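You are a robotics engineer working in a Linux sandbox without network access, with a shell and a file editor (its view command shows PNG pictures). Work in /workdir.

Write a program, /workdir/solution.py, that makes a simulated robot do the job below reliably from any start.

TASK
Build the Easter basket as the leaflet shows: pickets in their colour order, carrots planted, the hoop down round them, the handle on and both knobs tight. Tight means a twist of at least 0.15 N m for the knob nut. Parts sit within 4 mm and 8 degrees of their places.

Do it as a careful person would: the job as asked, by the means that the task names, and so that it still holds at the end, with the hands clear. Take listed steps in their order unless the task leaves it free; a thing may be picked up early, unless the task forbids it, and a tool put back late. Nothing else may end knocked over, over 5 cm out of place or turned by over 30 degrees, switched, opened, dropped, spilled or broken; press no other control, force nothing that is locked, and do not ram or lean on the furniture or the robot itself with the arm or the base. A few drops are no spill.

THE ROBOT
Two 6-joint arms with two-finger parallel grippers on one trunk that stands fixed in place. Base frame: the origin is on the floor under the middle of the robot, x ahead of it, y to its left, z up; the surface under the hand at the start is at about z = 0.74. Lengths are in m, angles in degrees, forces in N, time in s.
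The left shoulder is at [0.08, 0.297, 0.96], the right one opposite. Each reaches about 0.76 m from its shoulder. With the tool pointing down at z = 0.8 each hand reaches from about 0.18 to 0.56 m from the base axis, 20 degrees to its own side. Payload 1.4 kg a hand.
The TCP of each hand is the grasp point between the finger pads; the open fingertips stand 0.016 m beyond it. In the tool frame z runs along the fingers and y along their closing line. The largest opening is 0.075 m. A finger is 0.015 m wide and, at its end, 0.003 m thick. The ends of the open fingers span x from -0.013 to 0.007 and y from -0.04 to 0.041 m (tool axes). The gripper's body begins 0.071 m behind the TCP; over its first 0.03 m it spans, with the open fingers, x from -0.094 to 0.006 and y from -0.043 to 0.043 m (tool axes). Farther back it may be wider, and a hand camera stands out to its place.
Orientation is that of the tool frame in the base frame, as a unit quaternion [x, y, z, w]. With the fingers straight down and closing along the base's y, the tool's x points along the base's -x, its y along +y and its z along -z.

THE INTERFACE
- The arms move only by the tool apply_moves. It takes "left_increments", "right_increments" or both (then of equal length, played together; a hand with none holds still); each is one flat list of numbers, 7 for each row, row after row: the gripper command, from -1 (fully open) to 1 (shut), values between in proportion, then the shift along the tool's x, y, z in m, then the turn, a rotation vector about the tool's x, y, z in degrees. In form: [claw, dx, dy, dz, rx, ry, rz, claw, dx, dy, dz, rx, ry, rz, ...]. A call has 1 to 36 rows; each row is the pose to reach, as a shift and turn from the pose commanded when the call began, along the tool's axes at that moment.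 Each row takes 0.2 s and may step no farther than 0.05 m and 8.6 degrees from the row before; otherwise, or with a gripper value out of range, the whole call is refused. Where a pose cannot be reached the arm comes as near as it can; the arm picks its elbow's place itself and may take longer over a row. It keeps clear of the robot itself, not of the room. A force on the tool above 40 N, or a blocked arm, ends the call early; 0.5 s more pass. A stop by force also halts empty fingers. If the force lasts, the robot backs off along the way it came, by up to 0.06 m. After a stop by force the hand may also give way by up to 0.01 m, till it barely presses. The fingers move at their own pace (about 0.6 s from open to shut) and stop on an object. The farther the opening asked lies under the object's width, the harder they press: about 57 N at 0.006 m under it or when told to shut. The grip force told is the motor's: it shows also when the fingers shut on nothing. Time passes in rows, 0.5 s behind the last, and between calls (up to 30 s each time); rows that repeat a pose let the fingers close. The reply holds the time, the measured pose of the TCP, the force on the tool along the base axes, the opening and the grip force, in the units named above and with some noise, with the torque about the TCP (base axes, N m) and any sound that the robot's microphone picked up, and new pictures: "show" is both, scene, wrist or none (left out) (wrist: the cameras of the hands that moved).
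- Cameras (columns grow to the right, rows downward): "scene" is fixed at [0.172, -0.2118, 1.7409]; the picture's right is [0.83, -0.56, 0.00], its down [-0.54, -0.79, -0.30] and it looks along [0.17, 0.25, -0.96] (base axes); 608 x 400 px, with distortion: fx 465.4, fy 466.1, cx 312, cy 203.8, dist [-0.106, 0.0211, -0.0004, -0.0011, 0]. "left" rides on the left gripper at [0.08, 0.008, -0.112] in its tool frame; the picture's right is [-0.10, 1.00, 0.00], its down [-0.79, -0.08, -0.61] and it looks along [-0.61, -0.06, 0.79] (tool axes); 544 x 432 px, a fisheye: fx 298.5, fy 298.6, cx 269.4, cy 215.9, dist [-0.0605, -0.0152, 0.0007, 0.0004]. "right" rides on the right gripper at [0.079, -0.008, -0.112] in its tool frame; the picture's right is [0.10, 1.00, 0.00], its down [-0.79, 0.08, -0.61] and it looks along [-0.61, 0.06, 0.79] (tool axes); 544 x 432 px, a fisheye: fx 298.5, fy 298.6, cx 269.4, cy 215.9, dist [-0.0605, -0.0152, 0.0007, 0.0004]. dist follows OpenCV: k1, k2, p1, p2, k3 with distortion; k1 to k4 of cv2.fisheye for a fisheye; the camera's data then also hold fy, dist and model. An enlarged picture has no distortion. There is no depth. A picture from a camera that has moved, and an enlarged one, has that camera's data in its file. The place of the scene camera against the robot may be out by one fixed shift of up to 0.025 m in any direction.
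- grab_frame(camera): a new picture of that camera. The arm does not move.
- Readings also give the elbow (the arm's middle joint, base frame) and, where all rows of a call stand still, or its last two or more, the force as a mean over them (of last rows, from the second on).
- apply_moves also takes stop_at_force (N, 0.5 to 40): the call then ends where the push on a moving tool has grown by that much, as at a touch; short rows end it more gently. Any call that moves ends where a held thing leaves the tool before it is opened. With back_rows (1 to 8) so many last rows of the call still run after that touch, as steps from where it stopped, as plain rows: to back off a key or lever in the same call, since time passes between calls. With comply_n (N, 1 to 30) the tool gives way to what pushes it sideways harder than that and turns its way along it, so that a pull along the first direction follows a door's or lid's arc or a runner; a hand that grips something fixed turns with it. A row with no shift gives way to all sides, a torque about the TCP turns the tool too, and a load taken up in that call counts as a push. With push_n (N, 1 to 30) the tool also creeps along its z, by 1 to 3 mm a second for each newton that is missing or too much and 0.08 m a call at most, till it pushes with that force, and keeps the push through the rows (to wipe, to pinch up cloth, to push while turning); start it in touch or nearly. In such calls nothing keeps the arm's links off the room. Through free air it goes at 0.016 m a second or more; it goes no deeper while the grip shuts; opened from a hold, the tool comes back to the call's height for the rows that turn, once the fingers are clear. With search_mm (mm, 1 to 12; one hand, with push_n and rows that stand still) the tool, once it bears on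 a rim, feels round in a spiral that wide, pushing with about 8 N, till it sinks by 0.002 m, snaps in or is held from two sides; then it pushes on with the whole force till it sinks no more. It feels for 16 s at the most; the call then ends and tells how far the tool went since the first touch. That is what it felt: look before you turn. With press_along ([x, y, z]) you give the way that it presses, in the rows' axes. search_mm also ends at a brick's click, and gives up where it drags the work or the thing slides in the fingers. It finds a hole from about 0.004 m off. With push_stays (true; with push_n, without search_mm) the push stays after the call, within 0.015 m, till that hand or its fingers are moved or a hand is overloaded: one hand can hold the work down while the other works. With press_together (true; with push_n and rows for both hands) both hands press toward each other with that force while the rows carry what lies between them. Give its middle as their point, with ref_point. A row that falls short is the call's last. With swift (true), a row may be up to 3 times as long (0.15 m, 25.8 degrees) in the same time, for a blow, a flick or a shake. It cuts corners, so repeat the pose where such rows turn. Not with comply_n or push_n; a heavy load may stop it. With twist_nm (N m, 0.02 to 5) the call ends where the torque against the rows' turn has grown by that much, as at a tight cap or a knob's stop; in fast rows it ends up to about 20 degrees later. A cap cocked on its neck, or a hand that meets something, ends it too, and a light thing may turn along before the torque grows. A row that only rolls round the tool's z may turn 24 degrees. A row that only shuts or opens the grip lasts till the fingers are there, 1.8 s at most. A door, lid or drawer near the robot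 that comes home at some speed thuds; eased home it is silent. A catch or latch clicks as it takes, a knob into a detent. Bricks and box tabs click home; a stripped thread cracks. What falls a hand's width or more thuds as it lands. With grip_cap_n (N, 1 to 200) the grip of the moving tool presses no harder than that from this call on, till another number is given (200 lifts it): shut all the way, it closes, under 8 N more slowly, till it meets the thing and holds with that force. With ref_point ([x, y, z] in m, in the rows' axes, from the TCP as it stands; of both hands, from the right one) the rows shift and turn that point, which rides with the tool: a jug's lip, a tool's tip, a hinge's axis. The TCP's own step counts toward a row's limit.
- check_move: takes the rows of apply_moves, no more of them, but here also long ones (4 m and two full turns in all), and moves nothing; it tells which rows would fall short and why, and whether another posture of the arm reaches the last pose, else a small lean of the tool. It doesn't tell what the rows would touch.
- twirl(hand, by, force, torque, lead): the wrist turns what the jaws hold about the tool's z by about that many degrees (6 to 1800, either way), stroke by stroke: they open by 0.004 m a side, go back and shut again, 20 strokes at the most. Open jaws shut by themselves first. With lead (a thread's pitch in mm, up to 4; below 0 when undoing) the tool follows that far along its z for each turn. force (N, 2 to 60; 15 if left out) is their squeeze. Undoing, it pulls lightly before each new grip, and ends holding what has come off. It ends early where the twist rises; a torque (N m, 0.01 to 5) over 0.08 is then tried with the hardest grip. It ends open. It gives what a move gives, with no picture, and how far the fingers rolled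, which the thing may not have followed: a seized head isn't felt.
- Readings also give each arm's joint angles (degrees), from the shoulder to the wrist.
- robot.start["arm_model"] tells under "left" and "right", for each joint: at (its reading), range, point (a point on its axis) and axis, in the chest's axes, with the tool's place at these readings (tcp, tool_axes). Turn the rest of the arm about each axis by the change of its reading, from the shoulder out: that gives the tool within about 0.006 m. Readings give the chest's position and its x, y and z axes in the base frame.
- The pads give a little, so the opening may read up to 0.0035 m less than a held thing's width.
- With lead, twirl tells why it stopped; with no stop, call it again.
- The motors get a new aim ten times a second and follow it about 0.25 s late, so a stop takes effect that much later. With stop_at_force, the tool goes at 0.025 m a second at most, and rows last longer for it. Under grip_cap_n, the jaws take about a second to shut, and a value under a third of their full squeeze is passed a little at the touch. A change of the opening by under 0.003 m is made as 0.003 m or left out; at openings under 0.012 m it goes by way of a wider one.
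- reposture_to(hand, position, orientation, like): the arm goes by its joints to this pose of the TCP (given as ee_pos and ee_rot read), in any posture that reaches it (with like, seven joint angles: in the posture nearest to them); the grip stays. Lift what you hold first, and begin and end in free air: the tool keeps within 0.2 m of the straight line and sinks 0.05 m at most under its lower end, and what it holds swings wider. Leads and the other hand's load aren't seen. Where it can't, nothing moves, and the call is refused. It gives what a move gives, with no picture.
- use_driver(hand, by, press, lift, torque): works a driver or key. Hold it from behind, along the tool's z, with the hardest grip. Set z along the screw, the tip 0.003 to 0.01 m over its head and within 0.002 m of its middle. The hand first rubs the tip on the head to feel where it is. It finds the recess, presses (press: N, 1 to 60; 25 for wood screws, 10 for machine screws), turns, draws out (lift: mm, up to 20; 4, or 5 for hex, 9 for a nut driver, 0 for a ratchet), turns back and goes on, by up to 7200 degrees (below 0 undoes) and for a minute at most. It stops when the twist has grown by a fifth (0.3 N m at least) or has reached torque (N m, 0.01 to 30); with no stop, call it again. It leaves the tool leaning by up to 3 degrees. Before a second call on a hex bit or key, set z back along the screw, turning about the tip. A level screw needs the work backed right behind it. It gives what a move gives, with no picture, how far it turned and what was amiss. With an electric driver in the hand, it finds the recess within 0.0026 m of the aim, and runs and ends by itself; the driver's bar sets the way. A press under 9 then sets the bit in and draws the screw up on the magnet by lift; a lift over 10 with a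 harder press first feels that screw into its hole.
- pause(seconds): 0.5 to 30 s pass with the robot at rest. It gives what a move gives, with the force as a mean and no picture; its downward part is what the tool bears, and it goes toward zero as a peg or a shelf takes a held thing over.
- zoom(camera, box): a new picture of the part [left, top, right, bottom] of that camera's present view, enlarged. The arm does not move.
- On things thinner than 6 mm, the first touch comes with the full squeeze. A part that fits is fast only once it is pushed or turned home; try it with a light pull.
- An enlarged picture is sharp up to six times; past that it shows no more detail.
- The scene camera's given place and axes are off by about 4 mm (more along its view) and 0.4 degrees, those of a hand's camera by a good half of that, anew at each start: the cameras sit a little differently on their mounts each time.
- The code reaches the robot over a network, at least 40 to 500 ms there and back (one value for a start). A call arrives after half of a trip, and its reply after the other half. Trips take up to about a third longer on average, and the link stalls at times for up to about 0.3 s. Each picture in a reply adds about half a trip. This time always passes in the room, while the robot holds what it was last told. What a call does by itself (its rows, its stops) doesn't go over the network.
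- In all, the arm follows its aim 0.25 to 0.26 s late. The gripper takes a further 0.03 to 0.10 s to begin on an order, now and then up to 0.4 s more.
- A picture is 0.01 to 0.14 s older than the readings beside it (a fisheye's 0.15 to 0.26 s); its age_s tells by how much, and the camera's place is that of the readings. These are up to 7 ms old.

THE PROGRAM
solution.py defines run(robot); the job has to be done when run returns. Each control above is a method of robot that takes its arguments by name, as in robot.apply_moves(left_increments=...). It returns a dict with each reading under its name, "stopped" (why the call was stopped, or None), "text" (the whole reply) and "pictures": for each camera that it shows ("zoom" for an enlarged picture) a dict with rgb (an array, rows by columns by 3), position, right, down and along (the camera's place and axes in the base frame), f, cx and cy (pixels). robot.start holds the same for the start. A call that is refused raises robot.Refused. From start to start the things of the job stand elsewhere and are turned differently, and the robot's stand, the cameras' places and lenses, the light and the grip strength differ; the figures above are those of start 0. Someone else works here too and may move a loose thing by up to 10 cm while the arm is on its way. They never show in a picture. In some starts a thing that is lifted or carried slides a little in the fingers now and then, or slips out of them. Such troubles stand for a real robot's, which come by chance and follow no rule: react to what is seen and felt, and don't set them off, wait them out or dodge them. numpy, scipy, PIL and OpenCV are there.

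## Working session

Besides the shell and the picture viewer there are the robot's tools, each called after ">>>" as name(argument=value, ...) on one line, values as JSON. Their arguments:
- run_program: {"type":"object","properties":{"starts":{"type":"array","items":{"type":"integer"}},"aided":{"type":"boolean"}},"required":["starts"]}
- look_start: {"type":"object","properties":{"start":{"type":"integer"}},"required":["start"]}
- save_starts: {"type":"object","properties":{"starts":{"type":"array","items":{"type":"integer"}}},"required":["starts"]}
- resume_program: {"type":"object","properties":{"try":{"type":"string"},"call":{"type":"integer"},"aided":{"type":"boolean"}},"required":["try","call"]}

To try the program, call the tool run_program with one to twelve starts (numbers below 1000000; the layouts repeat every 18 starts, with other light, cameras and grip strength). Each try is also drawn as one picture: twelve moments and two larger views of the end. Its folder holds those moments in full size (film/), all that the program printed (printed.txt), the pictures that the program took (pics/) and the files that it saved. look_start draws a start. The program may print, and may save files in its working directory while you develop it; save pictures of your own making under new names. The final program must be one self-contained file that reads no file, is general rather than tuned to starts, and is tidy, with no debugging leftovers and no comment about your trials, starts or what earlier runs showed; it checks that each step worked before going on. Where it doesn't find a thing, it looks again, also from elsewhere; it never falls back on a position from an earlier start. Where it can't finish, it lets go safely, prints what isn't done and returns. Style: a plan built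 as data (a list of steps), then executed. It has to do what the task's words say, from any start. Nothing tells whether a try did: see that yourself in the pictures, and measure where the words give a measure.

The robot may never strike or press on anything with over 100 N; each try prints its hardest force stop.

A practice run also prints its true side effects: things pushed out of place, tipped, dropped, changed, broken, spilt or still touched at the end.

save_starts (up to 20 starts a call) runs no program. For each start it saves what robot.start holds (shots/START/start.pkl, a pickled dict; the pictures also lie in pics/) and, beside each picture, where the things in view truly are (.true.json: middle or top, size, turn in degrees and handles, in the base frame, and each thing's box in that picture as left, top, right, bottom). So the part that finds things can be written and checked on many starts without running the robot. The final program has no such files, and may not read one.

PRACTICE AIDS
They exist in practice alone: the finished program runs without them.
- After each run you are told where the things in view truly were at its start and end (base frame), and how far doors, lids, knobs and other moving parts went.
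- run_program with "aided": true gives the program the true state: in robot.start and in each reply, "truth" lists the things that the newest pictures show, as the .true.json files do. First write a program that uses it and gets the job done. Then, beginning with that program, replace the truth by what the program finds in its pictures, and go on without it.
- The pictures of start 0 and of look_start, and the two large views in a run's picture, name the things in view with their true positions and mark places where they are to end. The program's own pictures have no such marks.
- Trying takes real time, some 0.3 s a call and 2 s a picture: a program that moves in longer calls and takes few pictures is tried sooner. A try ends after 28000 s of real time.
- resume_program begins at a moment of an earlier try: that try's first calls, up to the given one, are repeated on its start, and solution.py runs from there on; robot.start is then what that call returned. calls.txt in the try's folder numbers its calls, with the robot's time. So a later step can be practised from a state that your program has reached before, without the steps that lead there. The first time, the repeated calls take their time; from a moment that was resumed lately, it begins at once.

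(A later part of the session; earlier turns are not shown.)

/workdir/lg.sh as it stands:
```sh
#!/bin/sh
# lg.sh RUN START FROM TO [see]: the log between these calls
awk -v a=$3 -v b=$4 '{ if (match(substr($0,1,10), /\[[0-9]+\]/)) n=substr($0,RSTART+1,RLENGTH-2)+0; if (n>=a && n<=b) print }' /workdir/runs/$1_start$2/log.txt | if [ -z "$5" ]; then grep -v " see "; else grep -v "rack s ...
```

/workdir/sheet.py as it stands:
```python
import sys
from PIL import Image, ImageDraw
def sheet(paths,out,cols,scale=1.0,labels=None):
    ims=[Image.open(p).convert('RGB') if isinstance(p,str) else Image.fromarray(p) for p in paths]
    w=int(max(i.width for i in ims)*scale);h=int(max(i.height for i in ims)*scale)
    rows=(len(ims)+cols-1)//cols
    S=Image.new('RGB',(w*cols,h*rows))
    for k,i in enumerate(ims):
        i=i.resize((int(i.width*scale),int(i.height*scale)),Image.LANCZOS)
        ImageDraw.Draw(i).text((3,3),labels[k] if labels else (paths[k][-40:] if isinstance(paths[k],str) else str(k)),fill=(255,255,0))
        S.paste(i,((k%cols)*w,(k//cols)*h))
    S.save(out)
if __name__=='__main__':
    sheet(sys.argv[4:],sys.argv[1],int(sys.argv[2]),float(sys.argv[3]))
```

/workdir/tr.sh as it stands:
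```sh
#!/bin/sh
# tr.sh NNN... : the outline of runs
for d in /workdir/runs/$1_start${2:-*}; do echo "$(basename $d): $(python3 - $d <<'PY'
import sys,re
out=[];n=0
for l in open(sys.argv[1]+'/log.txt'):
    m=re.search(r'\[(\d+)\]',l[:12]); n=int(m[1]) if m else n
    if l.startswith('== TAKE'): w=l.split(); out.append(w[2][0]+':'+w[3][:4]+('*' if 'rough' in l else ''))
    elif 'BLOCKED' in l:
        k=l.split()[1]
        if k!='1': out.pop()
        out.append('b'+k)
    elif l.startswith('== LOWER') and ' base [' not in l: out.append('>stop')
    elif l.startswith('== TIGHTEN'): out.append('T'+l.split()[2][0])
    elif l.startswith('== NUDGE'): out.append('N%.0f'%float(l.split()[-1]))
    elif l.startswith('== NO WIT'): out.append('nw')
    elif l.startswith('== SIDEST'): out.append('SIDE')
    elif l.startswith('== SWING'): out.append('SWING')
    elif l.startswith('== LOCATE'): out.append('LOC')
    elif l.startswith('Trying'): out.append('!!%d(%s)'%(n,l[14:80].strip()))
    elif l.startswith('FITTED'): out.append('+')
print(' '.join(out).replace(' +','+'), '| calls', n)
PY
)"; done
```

```bash
cd /workdir && cat src/h_plan.py; sed -n 95,223p src/e_belief.py
```

```text
# ---------------------------------------------------------------- choosing hands, grasps and stops on the way

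Miss = collections.namedtuple("Miss", "x y height lean turn")


class Seat:
    """A pose in a host (None: the room) to which a thing is lowered.

    `levels` are the heights above it (mm) at which the thing passes an edge, `release` the one at which it is let go,
    `marks` the points of the thing that must meet their holes or posts, `over_post` whether they meet posts,
    `spin` the degrees by which the thing is then turned clockwise, and `lift` how high above all edges it comes.
    """

    def __init__(self, host, at, levels=(), release=0.0, marks=((0, 0, 0),), over_post=False, spin=0, kind=None, lift=16):
        self.host, self.at, self.levels, self.release = host, at, levels, release
        self.marks, self.over_post, self.spin, self.kind = np.array(marks, float), over_post, spin, kind
        self.lift, self.hover = lift, max(levels, default=0) + lift
        self.leeway, self.failures = 3.3 if host and not release else 6.5, 0

    def pose(self):
        return self.host.pose() @ self.at if self.host else self.at

    def miss(self, thing):
        """How far the thing is off, in mm and degrees."""
        off = inverse(self.pose()) @ thing.pose()
        turned = wrapped(yaw_of(off), 360 / len(thing.kind.variants)) * (not thing.kind.round)
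        return Miss(*off[:3, 3] / MM, lean_of(off), turned)

    def has(self, thing):
        miss, off = self.miss(thing), np.linalg.norm(thing.middle() - carry(self.pose(), thing.shape.middle))
        return thing.seat is self and np.linalg.norm(miss[:3]) < 3.5 and off < 4 * MM and np.hypot(miss.lean, miss.turn) < 7.5

    def next_aim(self, blocked):
        """The offset (x, y, turn) at which the thing will likeliest go in, given those at which it did not."""
        def near(a, b):
            d = (a[:, None] - b)[..., None]
            x, y, _ = self.marks.T * DEG
            return np.hypot(d[..., 0, :] - d[..., 2, :] * y, d[..., 1, :] + d[..., 2, :] * x).max(-1) < 0.6

        if not blocked:
            return np.zeros(3)
        offsets = np.random.default_rng(0).normal(size=(900, 3)) * (1, 1, 0.4 * (len(self.marks) > 1))
        offsets *= 0.6 + 0.04 * len(blocked)
        return offsets[np.argmax(near(offsets, offsets) @ 0.25 ** near(offsets, np.array(blocked)).sum(1))]


@functools.lru_cache(maxsize=None)
def hand_corners(opening):
    """The points of the hand that may be its lowest, one to a column."""
    fingers = [(x, opening / 2 + y, z) for x, y, z in ((6, 2.8, 16), (-3, 2.8, 16), (-21, 5, -4))]
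    body = [(-96, 43, -47), (6, 43, -60), (104, 24, -114), (-82, 27, -205)]
    return np.array([(x * MM, y * side * MM, z * MM, 1) for side in (-1, 1) for x, y, z in fingers + body]).T


def reach_costs(hand, seats, grasps, variants, margin=2.5):
    """How ill each grasp suits the arm at each seat, in each of the thing's equal turns; infinite if not at all."""
    poses = np.array([at_mm(z=seat.release) @ seat.pose() for seat in seats])
    tools = poses[:, None, None] @ (variants @ np.array([g.at for g in grasps])[:, None])
    above = np.array([at_mm(z=seat.hover - seat.release) for seat in seats])[:, None, None] @ tools
    behind = tools @ np.array([at_mm(z=-g.approach) for g in grasps])[:, None]
    slack = np.min([hand.slack(t) for t in (tools, above, behind)], 0)
    cost = np.array([g.cost for g in grasps])[:, None] + (2.5, 6) @ np.exp(-np.maximum(slack, 0)[..., None, :] / ((6,), (2.5,)))
    lowest = (tools[..., 2, :] @ np.array([hand_corners(g.open) for g in grasps])).min(-1)
    cost = np.where((slack > margin) & (lowest > TABLE - 0.5 * MM), cost, np.inf)
    for k, seat in enumerate(seats):
        if seat.spin:
            cost[k] = np.max([np.roll(cost[k], n, -1) for n in range(seat.spin * len(variants) // 360 + 1)], 0)
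    return cost


def narrowness(room_of, cloud, place, seat, grasp, variant):
    """How ill the nearness of the cloud suits a hand that comes to a thing at a place, turns it there and goes."""
    tool = place @ variant @ grasp.at
    room = room_of(open_hand(round(grasp.width)), tool, cloud, 10 * MM, floor=-1)
    for near in (tool, tool @ at_mm(z=-grasp.approach / 2), tool @ at_mm(z=-grasp.approach),
                 *(at_mm(z=h) @ tool for h in np.arange(seat.hover - seat.release, 0, -20)),
                 *(place @ about("z", -a) @ variant @ grasp.at for a in range(seat.spin, 0, -15))):
        room = min(room, room_of(open_hand(round(grasp.open)), near, cloud, 10 * MM, floor=-1))
        if room < 1.5 * MM:
            return np.inf
    return 5 * (1 - room / (10 * MM)) ** 2


def crowding(cell, hand, thing, seat, grasp, variant, cloud):
    """How ill a grasp suits the surroundings of a seat: how near it comes to them, and how much they hide."""
    place = at_mm(z=seat.release) @ seat.pose()
    riders = [carry(place @ inverse(thing.pose()) @ t.pose(), t.shape.skin) for t in cell.riders(thing)]
    cost = narrowness(hand.room, np.vstack([cloud, *riders]), place, seat, grasp, variant)
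    if cost == np.inf:
        return cost
    camera = at_mm(z=8) @ place @ variant @ grasp.at @ cell.mounts[hand.name]
    screens = [screen for screen in cell.screens(camera, thing) if not screen[2]]
    outline = Outline(cell.lenses[hand.name], thing.shape, inverse(camera) @ at_mm(z=8) @ place, screens, 1)
    return cost + 6 * max(0.85 - outline.count / max(outline.whole, 1), 0)


@functools.lru_cache(maxsize=None)
def open_hand(opening):
    return Body([(hand_shape(opening), np.eye(4))])


def plan_moves(cell, thing, goal, stops=(), hooks=()):
    """The cheapest way to get a thing to its goal: its cost, and (seat, hand, grasp, variant) for each take and put."""
    hands, laden = list(cell.hands.values()), bool(cell.riders(thing))
    grasps = hooks or [grasp for grasp in thing.kind.grasps if not (laden and grasp.rough)]
    variants = thing.kind.variants[:1 if laden or hooks else None]
    seats = [Seat(None, thing.pose(), [thing.depth()], lift=goal.lift), goal, *stops]
    costs = np.stack([reach_costs(hand, seats, grasps, variants) for hand in hands], 1)
    if thing.parent in hands:
        grasps.append(copy.copy(thing.parent.grasp))
        grasps[-1].at, grasps[-1].cost = inverse(thing.at), 0.0
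        held = [reach_costs(hand, seats, grasps[-1:], variants, 0 if hand is thing.parent else np.inf) for hand in hands]
        costs = np.concatenate([costs, np.stack(held, 1)], 2)
        costs[0] = np.inf
        costs[0, hands.index(thing.parent), -1, 0] = 0
        costs[1, :, -1] += 5 * thing.parent.failures
    costs[1] += np.array([3.0 * bool(g.rough and goal.host) for g in grasps])[:, None]
    costs[2:] += np.array([2.0 * bool(seat.kind) + 5 * seat.failures for seat in stops]).reshape(-1, 1, 1, 1)
    checked, cloud = costs == 0, cell.scenery(thing)
    for distrust in np.linspace(0.2, 20, 2500):
        hoped = costs + distrust * ~checked
        best = hoped.min(-1).reshape(len(seats), -1)
        to_go = np.where(np.arange(len(seats)) == 1, 0, np.inf)
        for _ in range(4):
            holding = (best + to_go[:, None]).min(0)
            to_go[2:] = (best[2:] + holding).min(1) + 7
        total, here, moves = (best[0] + holding).min(), 0, []
        if not np.isfinite(total):
            break
        while here != 1 and len(moves) < 10:
            way = (best[here] + holding).argmin()
            there = (best[:, way] + to_go).argmin()
            moves += [(s, *divmod(way, len(grasps))) for s in (here, there)]
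            here = there
        moves = [(*move, hoped[move].argmin()) for move in moves]
        if all(checked[move] for move in moves):
            return total, [(seats[s], hands[h], grasps[g], variants[v]) for s, h, g, v in moves]
        for s, h, g, v in {move for move in moves if not checked[move]}:
            costs[s, h, g, v] += crowding(cell, hands[h], thing, seats[s], grasps[g], variants[v], cloud)
            checked[s, h, g, v] = True
    return np.inf, []


def plan_touch(cell, thing, grasps, spin=0):
    """The best way to work on a thing that stays in its seat: the cost, the hand, the grasp and the variant."""
    hands, variants, cloud = list(cell.hands.values()), thing.kind.variants, cell.scenery(thing)
    seat, best = Seat(thing.seat.host, thing.seat.at, spin=spin), (np.inf, None, None, None)
    costs = np.array([reach_costs(hand, [seat], grasps, variants)[0] for hand in hands])
    for h, g, v in zip(*np.unravel_index(np.argsort(costs, None), costs.shape)):
        if costs[h, g, v] < best[0]:
            cost = costs[h, g, v] + crowding(cell, hands[h], thing, seat, grasps[g], variants[v], cloud)
            if cost < best[0] and not spin:
                cost += narrowness(hands[h].room, cloud, thing.upright(grasps[g].at[2, 3]), seat, grasps[g], variants[v])
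            best = min(best, (cost, hands[h], grasps[g], variants[v]), key=lambda way: way[0])
    return best


def table_room(cell, without):
    """For each cell of AREA, how far it is from all things but one, and from unknown table."""
    def filled(points):
        image = np.zeros(AREA.shape[:2], np.uint8)
        return cv2.fillConvexPoly(image, cv2.convexHull(np.stack(cell_of(points)[::-1], -1).astype(np.int32)), 1)

    free = cv2.dilate(filled(cell.ground), np.ones((9, 9), np.uint8))
    for thing in cell.things:
        if thing.found and thing.parent is None and thing not in (without, cell.trunk, cell.backdrop):
            free[filled(thing.corners()) > 0] = 0
    return cv2.distanceTransform(free, cv2.DIST_L2, 5) * GRID


def resting_places(room, kind, rest, stride, turns):
    """Poses all over the table in which a thing could rest, and the room that each leaves round it."""
    footprint = np.unique(np.rint(carry(rest, kind.shape.skin)[:, :2] / (2 * GRID)), axis=0) * 2 * GRID
    spots = AREA[::stride, ::stride][room[::stride, ::stride] > 0]
    poses = [lying(x, y, yaw) @ rest for yaw in turns for x, y in spots]
    left = [room[cell_of(spots[:, None] + footprint @ about("z", yaw)[:2, :2].T)].min(1) for yaw in turns]
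    return np.array(poses), np.concatenate(left)


class Thing(Node):
    def __init__(self, belief, kind):
        super().__init__(belief, np.eye(4), np.zeros((6, 6)))
        self.kind, self.name = kind, kind.name
        self.found, self.seat, self.false_alarms = False, None, 0

    @property
    def shape(self):
        pinched = self.name == "carrot" and isinstance(self.parent, Arm)
        return carrot_shape(round(self.parent.width * 2) / 2) if pinched else self.kind.shape

    def put(self, parent, at, cover):
        super().put(parent, at, cover)
        self.seat = None

    def loosen(self, cover):
        free = np.r_[np.ones(5), not self.kind.round]
        super().loosen(cover * free * free[:, None])

    def turn_round(self):
        """Swap the names of its two equal ends."""
        signs = np.array([-1, -1, 1, -1, -1, 1])
        self.belief.cover[self.block] *= signs[:, None]
        self.belief.cover[:, self.block] *= signs
        self.at = self.at @ about("z", 180)

    def middle(self):
        return carry(self.pose(), self.shape.middle)

    def corners(self):
        return carry(self.pose(), self.shape.corners)

    def depth(self):
        """How far (mm) it must be lifted to be out of its seat."""
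        return max(self.seat.levels, default=0) - self.seat.miss(self).height if self.seat else 0.0

    def upright(self, height):
        """The pose of its seat, shifted aside as far as it leans at that height."""
        return shift(*carry(self.pose(), (0, 0, height)) - carry(self.seat.pose(), (0, 0, height))) @ self.seat.pose()

    def unrest(self):
        """How it may have moved unnoticed: in the fingers, in its seat, or on the table."""
        if isinstance(self.parent, Arm):
            return doubt_at(self.at, (4, 0.5, 4), (2, 7, 1.5))
        if self.parent:
            return doubt((0.3, 0.3, 0.5), (5, 5, 1) if self.name == "carrot" else (3, 3, 1))
        return doubt_at(pose(self.at[:3, :3]), (6, 6, 0), (0, 0, 5))


class Arm:
    """Where the tool truly is, given the motors' readings: a model whose errors the pictures teach."""

    SPREADS = {"offset": np.array([1.5, 1.2, 1.5, 2.5, 2.5, 1.5]), "scale": np.full(6, 0.012),
               "sag": np.array([0, 0.1, 0.3, 0.5, 0.2, 0]), "backlash": np.full(6, 0.04),
               "footing": np.r_[np.array([6, 4, 3]) * MM, np.array([0.35, 0.35, 0]) * DEG],
               "lean": np.array([0.5, 1.2, 0.3, 0.4, 1.0, 0.2]) * DEG,
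               "hand": np.r_[np.full(3, 0.5 * MM), np.array([0.2, 0.2, 0.8]) * DEG],
               "slack": np.r_[np.full(3, 0.45 * MM), np.full(3, 0.13 * DEG)]}
    BACKLASH = np.array([0.16, 0.08, 0.04, 0.03, 0.07, 0.04])
    MIDDLE = np.array([0, 30, 75, 60, 0, 0])
    WEIGHTS = ((1, (0, 0, 0.13), 14), (2, (0.12, 0, 0.05), 10), (3, (0, 0, -0.05), 4.5), (4, (0, 0, 0), 4), (5, (0, 0, -0.07), 7))

    def __init__(self, belief, name, q):
        self.belief, self.name, self.parent = belief, name, None
        self.q, self.play, self.load = q, np.zeros(6), (np.zeros(3), 0.0)
        self.spread = np.array(list(self.SPREADS.values()))
        self.error = np.zeros(self.spread.size)
        self.block = belief.enrol(self, np.eye(self.spread.size))
        self._pose = self._slope = None

    def weight_on_joints(self, q):
        frames, torque = links(self.name, q), np.zeros(6)
        for link, point, weight in (*self.WEIGHTS, (6, *self.load)):
            place = carry(frames[link], point)
            for j in range(1, min(link, 4) + 1):
                lever, axis = place - frames[j][:3, 3], frames[j][:3, 0 if j == 4 else 1]
                torque[j] += weight * (lever[0] * axis[1] - lever[1] * axis[0])
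        return torque

    def truly(self, q, play, error=None, load=None):
        error = self.error if error is None else error
        load = self.weight_on_joints(q) if load is None else load
        offset, scale, sag, backlash, footing, lean, hand, slack = error.reshape(-1, 6) * self.spread
        frames = links(self.name, q + offset + scale * (q - self.MIDDLE) + sag * load - (self.BACKLASH + backlash) * play)
        tool = frames[-1]
        tool[:3, :3] = turn(frames[0][:3, :3] @ lean[:3] + lean[3:]) @ tool[:3, :3]
        foot = shift(*SHOULDER_AT[self.name])
        return nudged(nudged(foot, footing) @ inverse(foot) @ tool, hand + slack)

    def reading_for(self, target, play=np.zeros(6)):
        """The joint readings at which the tool is truly at the target."""
        told = target
        for _ in range(4):
            q = joints_for(self.name, told)
            told = tool_at(self.name, q) @ inverse(self.truly(q, play)) @ target
        return joints_for(self.name, told)

    def pose(self):
        if self._pose is None:
            self._pose = self.truly(self.q, self.play)
        return self._pose

    def slope(self):
        if self._slope is None:
            load = self.weight_on_joints(self.q)
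            self._slope = np.array([gap(self.pose(), self.truly(self.q, self.play, self.error + step, load)) / 1e-3
                                    for step in np.eye(len(self.error)) * 1e-3]).T
        slope = np.zeros((6, len(self.belief.cover)))
        slope[:, self.block] = self._slope
        return slope

    def correct(self, step):
        self.error, self._pose = self.error + step, None

    def rides_on(self, other):
        return False

    def moved_to(self, q):
        change = q - self.q
        kept = np.exp(-np.linalg.norm(change) / 12 - min(np.linalg.norm(change), 0.5) / 10)
        slack = slice(self.block.stop - 6, self.block.stop)
        self.belief.cover[slack] *= kept
        self.belief.cover[:, slack] *= kept
        self.belief.cover[slack, slack] += np.eye(6) * (1 - kept ** 2)
        self.error[-6:] *= kept
        self.q, self.play = q, np.clip(self.play + change / 0.15, -1, 1)
        self._pose = self._slope = None
```

```bash
cd /workdir && cat src/f_hand.py; ./tr.sh 060 1036; ./lg.sh 060 1036 55 100 see | head -90
```

```text
# ---------------------------------------------------------------- moving

class Trouble(Exception):
    """A step did not go as meant; it may be tried again."""


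class Stopped(Trouble):
    """The robot ended a move early."""


class Cornered(Stopped):
    """The arm has come up against the robot's own body."""


def told_pose(reply, hand):
    return pose(Rotation.from_quat(reply[hand + "_ee_rot"]).as_matrix(), reply[hand + "_ee_pos"])


class Hand(Arm):
    """An arm with its gripper, led so that the friction of its joints is made up for."""

    FRICTION = np.array([0.25, 0.33, 0.48, 0.55, 0.49, 0.39])
    FRICTION_PER_LOAD = np.array([0, 0.06, 0, 0, 0, 0])
    STIFFNESS = np.array([80, 80, 80, 10, 10, 10]) * DEG

    def __init__(self, cell, name, reply):
        super().__init__(cell.belief, name, joints_for(name, told_pose(reply, name)))
        self.cell, self.aim, self.opening = cell, told_pose(reply, name), 75.0
        self.lead = np.array([-self.FRICTION, self.FRICTION]) + (0, -0.05, -0.15, 0, 0, 0)
        self.side = 1 if name == "left" else -1
        self.grasp, self.failures = None, 0
        self.read(reply)

    def read(self, reply):
        self.moved_to(joints_for(self.name, told_pose(reply, self.name)))
        self.width, self.squeeze = reply[self.name + "_width"] / MM, reply[self.name + "_grip_force"]
        self.force, self.moment = np.array(reply[self.name + "_force"]), np.array(reply[self.name + "_moment"])

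    def held(self):
        return next((t for t in self.cell.things if t.parent is self), None)

    def holds(self, grasp):
        return grasp.holding[0] < self.width < grasp.holding[1] and self.squeeze > 4

    def body(self, opening=None):
        parts = [(hand_shape(round(self.width if opening is None else opening)), np.eye(4))]
        return Body(parts + [(t.shape, inverse(self.pose()) @ t.pose()) for t in self.cell.riders(self)])

    def skin(self):
        """Points on the hand and round the forearm."""
        elbow, wrist = (frame[:3, 3] for frame in links(self.name, self.q)[2:4])
        forearm = np.linspace(elbow, wrist, 8)[:, None] + block((-1, 1), (-1, 1), (-1, 1)) * 25 * MM
        return np.vstack([carry(self.pose(), hand_shape(round(self.width)).skin), *forearm])

    def slack(self, tools):
        """Degrees left to the nearest joint limit at these true poses."""
        offset, footing = self.error.reshape(-1, 6)[[0, 4]] * self.spread[[0, 4]]
        return slack_of(joints_for(self.name, shift(*-footing[:3]) @ tools) - offset)

    def room(self, body, tool, cloud, enough=30 * MM, floor=TABLE):
        """How far the hand at that pose, and the end of its forearm, stay from the cloud and the table.

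        The robot guards its trunk by the motors' readings, so the pose that these would tell must be clear of it, too.
        """
        frames = links(self.name, joints_for(self.name, tool))
        forearm = np.linspace(frames[3][:3, 3], frames[2][:3, 3], 6)[:3]
        near = cloud[cloud[:, 2] > forearm[:, 2].min() - 40 * MM - enough]
        apart = np.linalg.norm(near[:, None] - forearm, axis=-1).min(initial=1.0)
        rooms = [body.clearance(tool, cloud, enough, floor), apart - 40 * MM]
        if tool[0, 3] < 0.33:
            rooms.append(body.clearance(tool_at(self.name, self.reading_for(tool)), self.cell.trunk.shape.skin, enough, -1))
        return min(rooms)

    def burden(self):
        """Where in tool axes the weight of what is held acts, and that weight."""
        solids = [(solid.weight, carry(inverse(self.pose()) @ t.pose(), solid.middle))
                  for t in self.cell.riders(self) for solid in t.shape.solids]
        total = sum(weight for weight, _ in solids)
        return sum((weight / total * at for weight, at in solids), np.zeros(3)), total

    def aims(self, path, press):
        """The commands that bring the joints through these readings, and the way each joint goes last."""
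        self.load = middle, weight = self.burden()
        rest, way, aims = self.q.copy(), np.zeros(6), []
        for q, down in zip(path, np.broadcast_to(press, len(path))):
            moves = abs(q - rest) > 0.025
            way, rest = np.where(moves, np.sign(q - rest), way), np.where(moves, q, rest)
            load = np.r_[0, 0, weight - down, np.cross(tool_at(self.name, q)[:3, :3] @ middle, (0, 0, weight))]
            strain = levers(self.name, q) @ load / self.STIFFNESS
            friction = (self.lead[1] - self.lead[0]) / 2 + self.FRICTION_PER_LOAD * abs(self.weight_on_joints(q))
            aims.append(tool_at(self.name, rest + strain + self.lead.mean(0) + way * friction))
        return aims, way

    def send(self, aims, opening=None, **options):
        """Command these poses, one row each."""
        todo, self.opening = list(aims), self.opening if opening is None else opening
        longest = np.array([0.048, 8.3 * DEG]) * (3 if options.get("swift") else 1)
        while todo:
            rows, last = [], np.zeros(6)
            while todo and len(rows) < 36 * 7 and np.linalg.norm(last[3:]) < 179 * DEG - longest[1]:
                step = gap(self.aim, todo[0])
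                size = max(*np.linalg.norm((step - last).reshape(2, 3), axis=1) / longest, 1)
                last = last + (step - last) / size
                todo = todo if size > 1 else todo[1:]
                rows += [1 - self.opening / 37.5, *last[:3], *last[3:] / DEG]
            reply = self.cell.call("apply_moves", **{self.name + "_increments": [float(v) for v in rows]}, **options)
            self.aim = nudged(self.aim, last)
            behind = np.linalg.norm(gap(self.aim, tool_at(self.name, self.q)).reshape(2, 3), axis=1)
            if reply["stopped"] or "short" in reply["text"] or (behind > (70 * MM, 15 * DEG)).any():
                self.aim = tool_at(self.name, self.q)
                if "commanded pose is now" not in reply["text"]:
                    self.begin_anew()
                reason = Cornered if "robot's body" in reply["text"] else Stopped
                raise reason(f"the {self.name} arm stopped: {reply['stopped'] or 'it fell short'}")

    def begin_anew(self):
        """Make the present pose the commanded one."""
        turned = Rotation.from_matrix(self.aim[:3, :3]).as_quat()
        self.cell.call("reposture_to", hand=self.name, position=self.aim[:3, 3].tolist(), orientation=turned.tolist())

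    def sidestep(self):
        """Get a little away from the robot's own body, to the side that has the most room."""
        body, cloud = self.body(), self.cell.cloud(self)
        steps = [shift(*unit(np.array(way)) * 10 * MM) for way in itertools.product((0, 1), (-1, 0, 1), (0, 1)) if any(way)]
        for step in sorted(steps, key=lambda step: -self.room(body, step @ self.pose(), cloud)):
            with contextlib.suppress(Cornered):
                return self.send([step @ self.aim])

    def follow(self, path, opening=None, free=False, press=0.0, **options):
        """Go through these joint readings, pressing down with a force; in free air, learn from what is missing at the end."""
        if slack_of(np.array(path)).min() < min(-2, slack_of(self.q) - 0.5):
            raise Trouble("out of reach")
        (aims, way), moved = self.aims(path, press), abs(path[-1] - self.q) > 0.5
        try:
            self.send(aims, opening, **options)
        except Cornered:
            self.sidestep()
            raise
        if abs(path[-1] - self.q).max() > 8:
            self.ease()
            raise Stopped(f"the {self.name} arm is held back")
        if free:
            self.lead += np.clip(path[-1] - self.q, -0.4, 0.4) * moved * np.where([way < 0, way > 0], 0.3, 0.1)

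    def line(self, target, stride):
        """Joint readings along a straight line to a true pose, that far apart."""
        start = self.pose()
        step = gap(start, target)
        n = int(max(np.linalg.norm(step[:3]), np.linalg.norm(step[3:]) * 0.15) / stride) + 1
        play = np.clip(self.play + (self.reading_for(target, self.play) - self.q) / 0.15, -1, 1)
        return [self.reading_for(blend(start, target, k / n), play) for k in range(1, n + 1)]

    def sweep(self, tools, **options):
        """Go through these true poses, one to a row."""
        path, play = [self.q], self.play
        for tool in tools:
            play = np.clip(play + (self.reading_for(tool, play) - path[-1]) / 0.15, -1, 1)
            path.append(self.reading_for(tool, play))
        self.follow(path[1:], **options)

    def glide(self, target, stride=6 * MM, free=False, **options):
        self.follow(self.line(target, stride), free=free, **options)

    def grip(self, opening, **options):
        self.send([self.aim], opening, **options)

    def ease(self):
        """Stop pressing on whatever is touched."""
        self.follow([self.q])

    def raised(self, tool, height):
        """That much higher, with the fingers swung outward or inward as far as the reach asks."""
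        out = unit((tool[:3, 3] - SHOULDER_AT[self.name]) * (1, 1, 0))
        tools = np.array([pose(turn(np.cross(out, (0, 0, a * DEG))) @ tool[:3, :3], tool[:3, 3] + (0, 0, height))
                          for a in sorted(range(-30, 70, 2), key=abs)])
        slack = self.slack(tools)
        return tools[np.argmax(slack >= min(3, slack.max()))]

    def detours(self, target):
        """Lists of poses by which the hand might get to the target, the plainest first."""
        start, rng = self.pose(), np.random.default_rng(0)
        ends = sorted((start[2, 3], target[2, 3]))
        yield [target]
        for top in (ends[0] + 0.03, ends[0] + 0.06, *(ends[1] + np.array([0.02, 0.04, 0.07, 0.1, 0.13, 0.16, 0.2]))):
            up, down = ([self.raised(end, h) for h in np.linspace(0, top - end[2, 3], int((top - end[2, 3]) / 0.03) + 2)[1:]]
                        if top > end[2, 3] else [] for end in (start, target))
            yield up + down[::-1] + [target]
        for _ in range(150):
            up, down = ([self.raised(shift(*aside * part) @ end, rise * part) for part in (0.3, 1)]
                        for end, aside, rise in zip((start, target), rng.normal(size=(2, 2)) * 0.04, rng.uniform(0.03, 0.2, 2)))
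            yield up + down[::-1] + [target]

    def level_ways(self, target):
        """The detours that keep the held thing upright, in steps so short that it stays so between them."""
        for vias in self.detours(target):
            if all(lean_of(via @ self.held().at) < 2.5 for via in vias):
                yield [blend(a, b, k / 12) for a, b in zip([self.pose()] + vias, vias) for k in range(1, 13)]

    def route(self, target, opening=None):
        """Joint readings, one to a row, of a way to the target that keeps clear of everything; slow for the laden base."""
        body, cloud, laden = self.body(max(self.width, opening or 0)), self.cell.cloud(self), len(self.cell.riders(self)) > 1
        ends = [(end[:3, 3], self.room(body, end, cloud)) for end in (self.pose(), target)]
        swing = max(0.12, np.linalg.norm(body.corners[body.corners[:, 2] > -0.05], axis=1).max())

        def rows(widening, vias):
            path, here = [], self.q
            for via in vias:
                there, part = self.reading_for(via), 0.0
                if slack_of(there) < -1.5:
                    return None
                sweep = np.linalg.norm(gap(tool_at(self.name, here), tool_at(self.name, there)).reshape(2, 3), axis=1) @ (1, swing)
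                while part < 1:
                    tool = self.truly(here + (there - here) * part, self.play)
                    room = self.room(body, tool, cloud, 50 * MM)
                    if room < min(14 * MM, *(min(0.7 * c, c) - MM + widening * np.linalg.norm(tool[:3, 3] - p) for p, c in ends)):
                        return None
                    stride = 5 * MM if laden else max(0.8 * room, 6 * MM)
                    part = min(1, part + min(stride / (sweep + 1e-6), 7 / (abs(there - here).max() + 1e-6)))
                    path.append(here + (there - here) * part)
                here = there
            return path

        ways = (rows(widening, vias) for widening in (0.15, 0.07, 0.02) for vias in self.detours(target))
        if laden:
            ways = itertools.chain((rows(0.07, vias) for vias in self.level_ways(target)), ways)
        path = next(filter(None, ways), None)
        if path is None:
            raise Trouble("no free way")
        return path

    def travel(self, target, opening=None):
        if opening is not None and opening < self.width - 20:
            self.grip(opening)
        path = self.route(target, opening)
        self.follow(path + path[-1:], opening, free=True)

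    def park(self):
        rest = shift(0.25, 0.45 * self.side, 1.0) @ grasp_frame(30 * self.side)
        if np.linalg.norm(gap(self.pose(), rest)[:3]) > 0.05:
            self.travel(rest)
060_start1036: l:base >stop l:lila*+ l:blue !!73(the left arm stopped: stopped in row 24 (left hand): the held thin) LOC l:blue !!83(the blue picket is not where it was.) LOC l:blue !!90(the blue picket is not where it was.) LOC l:blue !!97(the blue picket is not where it was.) | calls 98
 [55] see l base share 0.99/1.00 n 148 moved [-0.7 0.5 1.9 0. 0. -0.1]
 [55] see l lilac picket share 0.95/0.95 n 64 moved [0.1 -0.3 0.2 -0. -0.1 -0.7]
[56] t104 l glide z76.0 err [-1.1 -0.2 1.8 -0.2 -0.1 0.3] F [-0.5 -1.1 0.6] w 24.0 52.1
[57] t106 l glide z69.0 err [-0.6 -0.1 2. -0. 0. -0.2] F [0.2 -0.2 3.] w 24.0 51.7
 miss [-0.2 0.6 -1. 0.1 0.2]
[59] t107 l grip 39 F [0.3 -0.2 -0.6] w 39.0 0.0
[60] t110 l glide z104.1 err [-0.3 1.5 -0.2 -0.2 -0. -0.1] F [2.7 -1.4 -1.] w 39.0 0.1
 [61] see l base share 0.88/0.93 n 489 moved [-0.3 0.1 0.5 0. 0.1 -0.]
 [61] see l lilac picket share 0.98/0.98 n 103 moved [-0.3 0.3 -0.7 -2.4 -0.3 -0.2]
 [61] see l hoop share 0.78/0.78 n 538 moved [-0.2 -0.9 0.1 0. 0.2 0.]
 [61] see l hoop share 0.77/0.77 n 538 moved [-0.2 -2.2 -0.2 0. 0.1 0.1]
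 [61] see l handle share 0.98/0.98 n 227 moved [0.3 0.5 -0.2 -0. 0. -0.1]
 [61] see l knob nut share 0.96/0.96 n 75 moved [0.1 -0.2 -0.1 0. -0. 0.]
FITTED ('lilac picket', array([-0.2, 0.3, -0.6, 2.5, -0.2]))
CHECKPOINT 61 fitted 1 real 133
== TAKE left blue picket tilt 10 [0.52 0.295 0.746]
[62] t115 r travel [0.25 -0.45 1.] err [1.2 0.9 1.1 -0.1 -0.2 -0.1] F [2.1 -0.4 -1.3] w 75.0 0.1
[63] t122 l travel [0.522 0.302 0.866] err [1.6 -0.7 -0.5 -0.4 0.1 0.] F [0.7 -0.7 1.9] w 19.0 0.1
 [64] see l blue picket share 0.98/0.98 n 57 moved [0. 0.2 0. 0.5 -0.1 -0.]
 [64] see l base share 0.96/1.00 n 105 moved [0.3 1.4 0.7 0.2 0.1 -0.1]
 [64] see l hoop share 0.69/0.82 n 98 moved [1.5 -1.2 -1.2 0.1 0.1 0.1]
 [64] see l hoop share 0.71/0.83 n 96 moved [5.4 4.3 0.7 -0.1 0.1 -1.5]
[65] t124 l glide z106.4 err [0.5 1.7 0.6 -0.2 0.1 -0.1] F [0.2 -0.1 1.1] w 19.0 0.0
 [66] see l blue picket share 0.98/0.98 n 60 moved [-0. -0.1 -0. -0. 0.1 0.1]
[67] t126 l glide z88.6 err [0.2 -0.2 0.6 -0.2 0.2 0.1] F [2.1 0.6 0.] w 19.0 0.0
 [68] see l blue picket share 0.97/0.97 n 60 moved [0. 0. -0.2 -0. 0.1 -0.]
[69] t128 l glide z88.6 err [-1.3 -1.2 0.7 -0.1 0.1 0.2] F [5.5 -0.4 -0.1] w 19.0 0.0
[70] t129 l grip 0 F [-0.8 -0.1 -0.1] w 4.3 51.4
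[71] t131 l glide z116.1 err [-0.3 0.2 0.6 -0. 0. 0.] F [-1.6 -0.2 -1.8] w 4.3 52.3
 [72] see l blue picket share 1.00/1.00 n 62 moved [-0.7 -0.4 0.8 -0.3 -0. -0.1]
== LOWER left blue picket base [0.45 0.004 0.747]
 [73] apply_moves stopped in row 24 (left hand): the held thing left the tool; the commanded pose is now the measured one heard: thud | stop
Trying again: the left arm stopped: stopped in row 24 (left hand): the held thing left the tool; the commanded pose is now the measured one.
[75] t140 l grip 19 F [-3.8 2.3 -1.6] w 19.0 0.1
[76] t142 l glide z202.6 err [-1.6 -1.5 3.5 -0.1 -0.1 -0.1] F [2.1 -1.7 0.] w 19.0 0.1
== LOCATE blue picket [0.451 0.023 0.866]
[77] t143 l glide z211.7 err [0.9 -0.1 0.3 -0.2 -0.2 0.] F [-0.7 0.5 0.] w 19.0 0.1
[78] t144 l glide z217.5 err [-0.3 0.6 -0.1 -0.1 -0. -0.1] F [-5.4 4.5 -2.9] w 19.0 0.0
 [79] see l base share 0.91/0.93 n 467 moved [0.1 -0.6 0.5 -0. -0.1 -0.]
 [79] see l hoop share 0.88/0.88 n 361 moved [-4.2 -2. -0.5 0. 0.1 -0.8]
 [79] see l handle share 0.99/0.99 n 242 moved [0. -0.4 -0.3 0. 0. -0.1]
 [79] see l knob nut share 1.00/1.00 n 54 moved [-0. -0. -0.2 0. 0. -0.]
 [79] see l knob nut share 1.00/1.00 n 78 moved [-0.4 -2. 1.2 -0.1 0.1 0.]
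 [79] see l blue picket share 1.00/1.00 n 15 moved [0. 2.8 1.7 -0.2 0.5 -0.]
 [79] see l blue picket share 1.00/1.00 n 16 moved [0.4 -11. -6.8 1. 1.1 -0.]
 [79] see l blue picket share 0.77/0.84 n 127 moved [2.6 -1.3 16.5 7.1 -11.2 -0.5]
 [79] see l blue picket share 0.28/0.51 n 88 moved [1.4 -1.9 -0.1 7.4 6.8 -2.8]
 [79] see l blue picket share 0.17/1.00 n 27 moved [-0.2 0.1 -2.1 8.6 9. -1.2]
 [79] see l blue picket share 0.04/0.05 n 72 moved [-0. -0.1 0. 5.9 -1. -0.5]
 [79] see l blue picket share 0.04/0.05 n 76 moved [0.1 -0.1 -0.6 5.4 3.7 -0.]
 [79] see l blue picket share 0.00/0.00 n 143 moved [-0. 0. -0. -0.6 -0.1 -0.]
 [79] see l blue picket share 0.00/0.00 n 82 moved [-0.4 0.1 2.6 -0.1 -6.3 0.3]
 [79] see l blue picket share 0.02/0.02 n 102 moved [0.1 -0.2 0. -0.1 0.5 -0.]
 [79] see l blue picket share 0.02/0.02 n 110 moved [0.1 -0.2 0. -0.1 0.2 0.]
 [79] see l blue picket share 0.02/0.02 n 118 moved [0.2 -0.1 -0. -4.5 4.6 0.1]
 [79] see l blue picket share 0.03/0.03 n 115 moved [0.1 -0.3 -1.3 -6.2 4.7 -0.]
 [79] see l blue picket share 0.02/0.02 n 118 moved [0.1 0. -0. -4.7 2.9 -0.1]
 [79] see l blue picket share 0.02/0.02 n 107 moved [0. -0.1 -1.4 -6.3 3.8 0.2]
 [79] see l blue picket share 0.02/0.02 n 73 moved [-0. 0.3 -0.1 -5.4 2.2 0.1]
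 [79] see l blue picket share 0.02/0.02 n 91 moved [-0.1 0.1 -0.8 -5.3 0.8 -0.2]
[80] t150 l travel [0.25 0.45 1.] err [1.6 -0.6 0.6 0.1 -0.6 0.2] F [2.1 1.7 1.3] w 19.0 0.2
 [81] see s base share 0.91/0.92 n 491 moved [-0.1 -0.3 0. 0. -0. 0.]
 [81] see s hoop share 0.98/0.98 n 447 moved [-0.1 -0.5 0.1 0. -0. 0.3]
 [81] see s handle share 0.97/0.98 n 264 moved [-0.1 0.1 0.1 -0. -0. -0.]
 [81] see s knob nut share 1.00/1.00 n 78 moved [-0.1 -0.1 0. 0. -0. 0.]
 [81] see s blue picket share 1.00/1.00 n 27 moved [2.8 -8.6 3.1 -2.8 0.2 19.5]
 [81] see s blue picket share 0.88/0.99 n 27 moved [1.5 -15.5 4.8 -3.6 1.5 -32.4]
 [81] see s blue picket share 0.07/0.07 n 24 moved [-0. -0.3 0. -4.5 0.5 0.2]
 [81] see s blue picket share 0.07/0.07 n 25 moved [-0. -0.1 0. -5.2 0.4 0.1]
 [81] see s blue picket share 0.08/0.08 n 27 moved [-0. 0.2 -0.2 -5.6 0.3 -0.1]
 [81] see s blue picket share 0.32/0.54 n 72 moved [2.4 -1. 0.2 12.1 -5.2 0.8]
 [81] see s blue picket share 0.48/0.83 n 96 moved [-1.7 -6.5 29.6 4.3 -4.2 1.9]
 [81] see s blue picket share 0.01/0.01 n 77 moved [0.4 0.2 0. 2.5 7.5 0.3]
 [81] see s blue picket share 0.00/0.00 n 59 moved [0.4 0.1 1.3 2. 7. 0.3]
 [81] see s blue picket share 0.00/0.00 n 27 moved [0. 0.1 -0. -3.8 0.2 -0.]
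 [81] see s blue picket share 0.00/0.00 n 77 moved [-0.1 -0.1 0.3 2.4 -1.1 -0.]
 [81] see s blue picket share 0.00/0.00 n 27 moved [-0. 0. -0. -2.3 -0.2 0.]
 [81] see s blue picket share 0.00/0.00 n 38 moved [0. 0. -0. -0.5 0.6 -0.]
 [81] see s blue picket share 0.00/0.00 n 27 moved [0. 0. -0. -1.8 0.2 -0.]
 [81] see s blue picket share 0.01/0.01 n 76 moved [0. 0. -0.2 -1. -1.4 0.]
 [81] see s blue picket share 0.00/0.00 n 121 moved [-0. 0. -0. -0.8 -2.5 0.]
 [81] see s blue picket share 0.01/0.01 n 60 moved [-0. 0. -0.5 -2.7 -2.7 0.1]
 [81] see s blue picket share 0.00/0.00 n 73 moved [-0. -0. 0. 1.1 -3. 0.]
 [81] see s blue picket share 0.01/0.01 n 77 moved [-0.1 -0. -0.1 0.3 -3.4 -0.]
 found at [0.47 -0.003 0.785] lean 0
CHECKPOINT 81 fitted 1 real 170
== TAKE left blue picket tilt 30 [0.47 -0.003 0.74]
[82] t167 l travel [0.469 0.018 0.853] err [-0.3 1.8 -2.4 -0. 0.3 -0.3] F [1.2 -0.8 1.8] w 19.0 0.1
 [83] see l blue picket share 0.42/0.42 n 56 moved [-1. 7.8 0.4 2.6 0.1 1.]
 [83] see l blue picket share 0.00/0.00 n 39 moved [1.3 11.9 0. 0. 0. 1.8]
```

```bash
cd /workdir && ls runs/060_start1036/ov | tail -12; ls runs/060_start1036/cp; python3 sheet.py v/a.png 2 1 runs/060_start1036/ov/079.jpg runs/060_start1036/ov/081.jpg; cat dev/q9.py | head -40; cat dev/y3.py; sed -n 1,40p dev/q2.py
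```

```text
066.jpg
068.jpg
072.jpg
079.jpg
081.jpg
083.jpg
086.jpg
088.jpg
090.jpg
093.jpg
095.jpg
097.jpg
19.pkl
61.pkl
81.pkl
88.pkl
95.pkl
exec(open('/workdir/dev/q2.py').read().split('def why')[0])
for f in sys.argv[1:]:
    job=restore(R,'/workdir/runs/%s.pkl'%f); job.tables={}
    handle=h=[t for t in job.cell.things if t.name=='handle'][0]
    P(f,'handle',h.pose()[:3,3].round(3),round(lean_of(h.pose())),round(yaw_of(h.pose())),'base',job.base.pose()[:2,3].round(3),round(yaw_of(job.base.pose())))
    for i in range(4):
        t=time.time(); c,m=plan_moves(job.cell, handle, Seat(None, handle.pose())); P(' take',c,m and (m[0][1].name,m[0][2].rough),time.time()-t)
        if c<4: break
        now, room = handle.pose(), table_room(job.cell, handle)
        end, side = np.where(now[0, :2] > 0, -1, 1)
        for angle in (24, 18, 12):
            goal = Seat(None, spun(now, carry(now, (-end * POST_X * MM, 0, 0)), end * side * angle), lift=0)
            leading = carry(goal.at, np.linspace((0, -side * 9, 0), (end * 92, -side * 9, 0), 8) * MM)
            c,m=plan_moves(job.cell, handle, goal, hooks=handle_hooks(end, side))
            P('  ',angle,room[cell_of(leading)].min(),c,m and (m[0][1].name,(now@m[0][2].at)[:3,2:].T.round(3)),goal.at[:2,3])
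            if m and room[cell_of(leading)].min()>6*MM: handle.at=goal.at; break
        else: break
def run(robot):
    if FROM: job = restore(robot, '/workdir/runs/' + FROM)
    else: job = Builder(Rec(robot), PLAN)
    drive(job, lambda: (job.work(), job.stand_back()))
import sys, os; os.makedirs('/tmp/q', exist_ok=True); os.chdir('/tmp/q')
exec(open('/workdir/solution.py').read()); P=builtins.print
class R: start = {}; Refused = Exception
def why(job, th, seat, tag):
    G=th.kind.grasps; V=th.kind.variants
    for h in job.hands:
        c=reach_costs(h,[seat],G,V)[0]; cl=job.cell.cloud(h,th); out=[]
        for g in range(len(G)):
            vs=[v for v in range(len(V)) if np.isfinite(c[g,v])]
            if vs:
                cs=[c[g,v]+crowding(job.cell,h,th,seat,G[g],V[v],cl) for v in vs]
                out.append('%d%s:%.1f'%(g,'*'*G[g].rough,min(cs)))
        P('  ',tag,h.name,' '.join(out))
for f in sys.argv[1:]:
    job = restore(R, '/workdir/runs/' + f); b = job.base
    k=min(job.undone()); todo=[g for g in job.seats[k] if g not in job.fitted]
    g,th=job.next_part(todo)
    P(f,'base',b.pose()[:2,3],'%.0f'%yaw_of(b.pose()),th.name,th.pose()[:3,3],'in',th.parent and th.parent.name,'goal',g.pose()[:3,3], [(t.name,t.pose()[:2,3].round(2).tolist(),round(yaw_of(t.pose()))) for t in job.loose[1:3]])
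    if th.parent in job.hands:
        h=th.parent; gr=copy.copy(h.grasp); gr.at=inverse(th.at); P('  held', (gap(h.grasp.at, gr.at)/U6).round(1), 'slack now', h.slack(h.pose()))
        P('  ', reach_costs(h,[g],[gr],th.kind.variants,0)[0,0].round(1), [round(crowding(job.cell,h,th,g,gr,v,job.cell.cloud(h,th)),1) for v in th.kind.variants])
    else:
        for t in job.spare(g): why(job,t,Seat(None,t.pose(),[t.depth()]),'from %s'%t.pose()[:2,3])
    why(job,th,g,'to')
```

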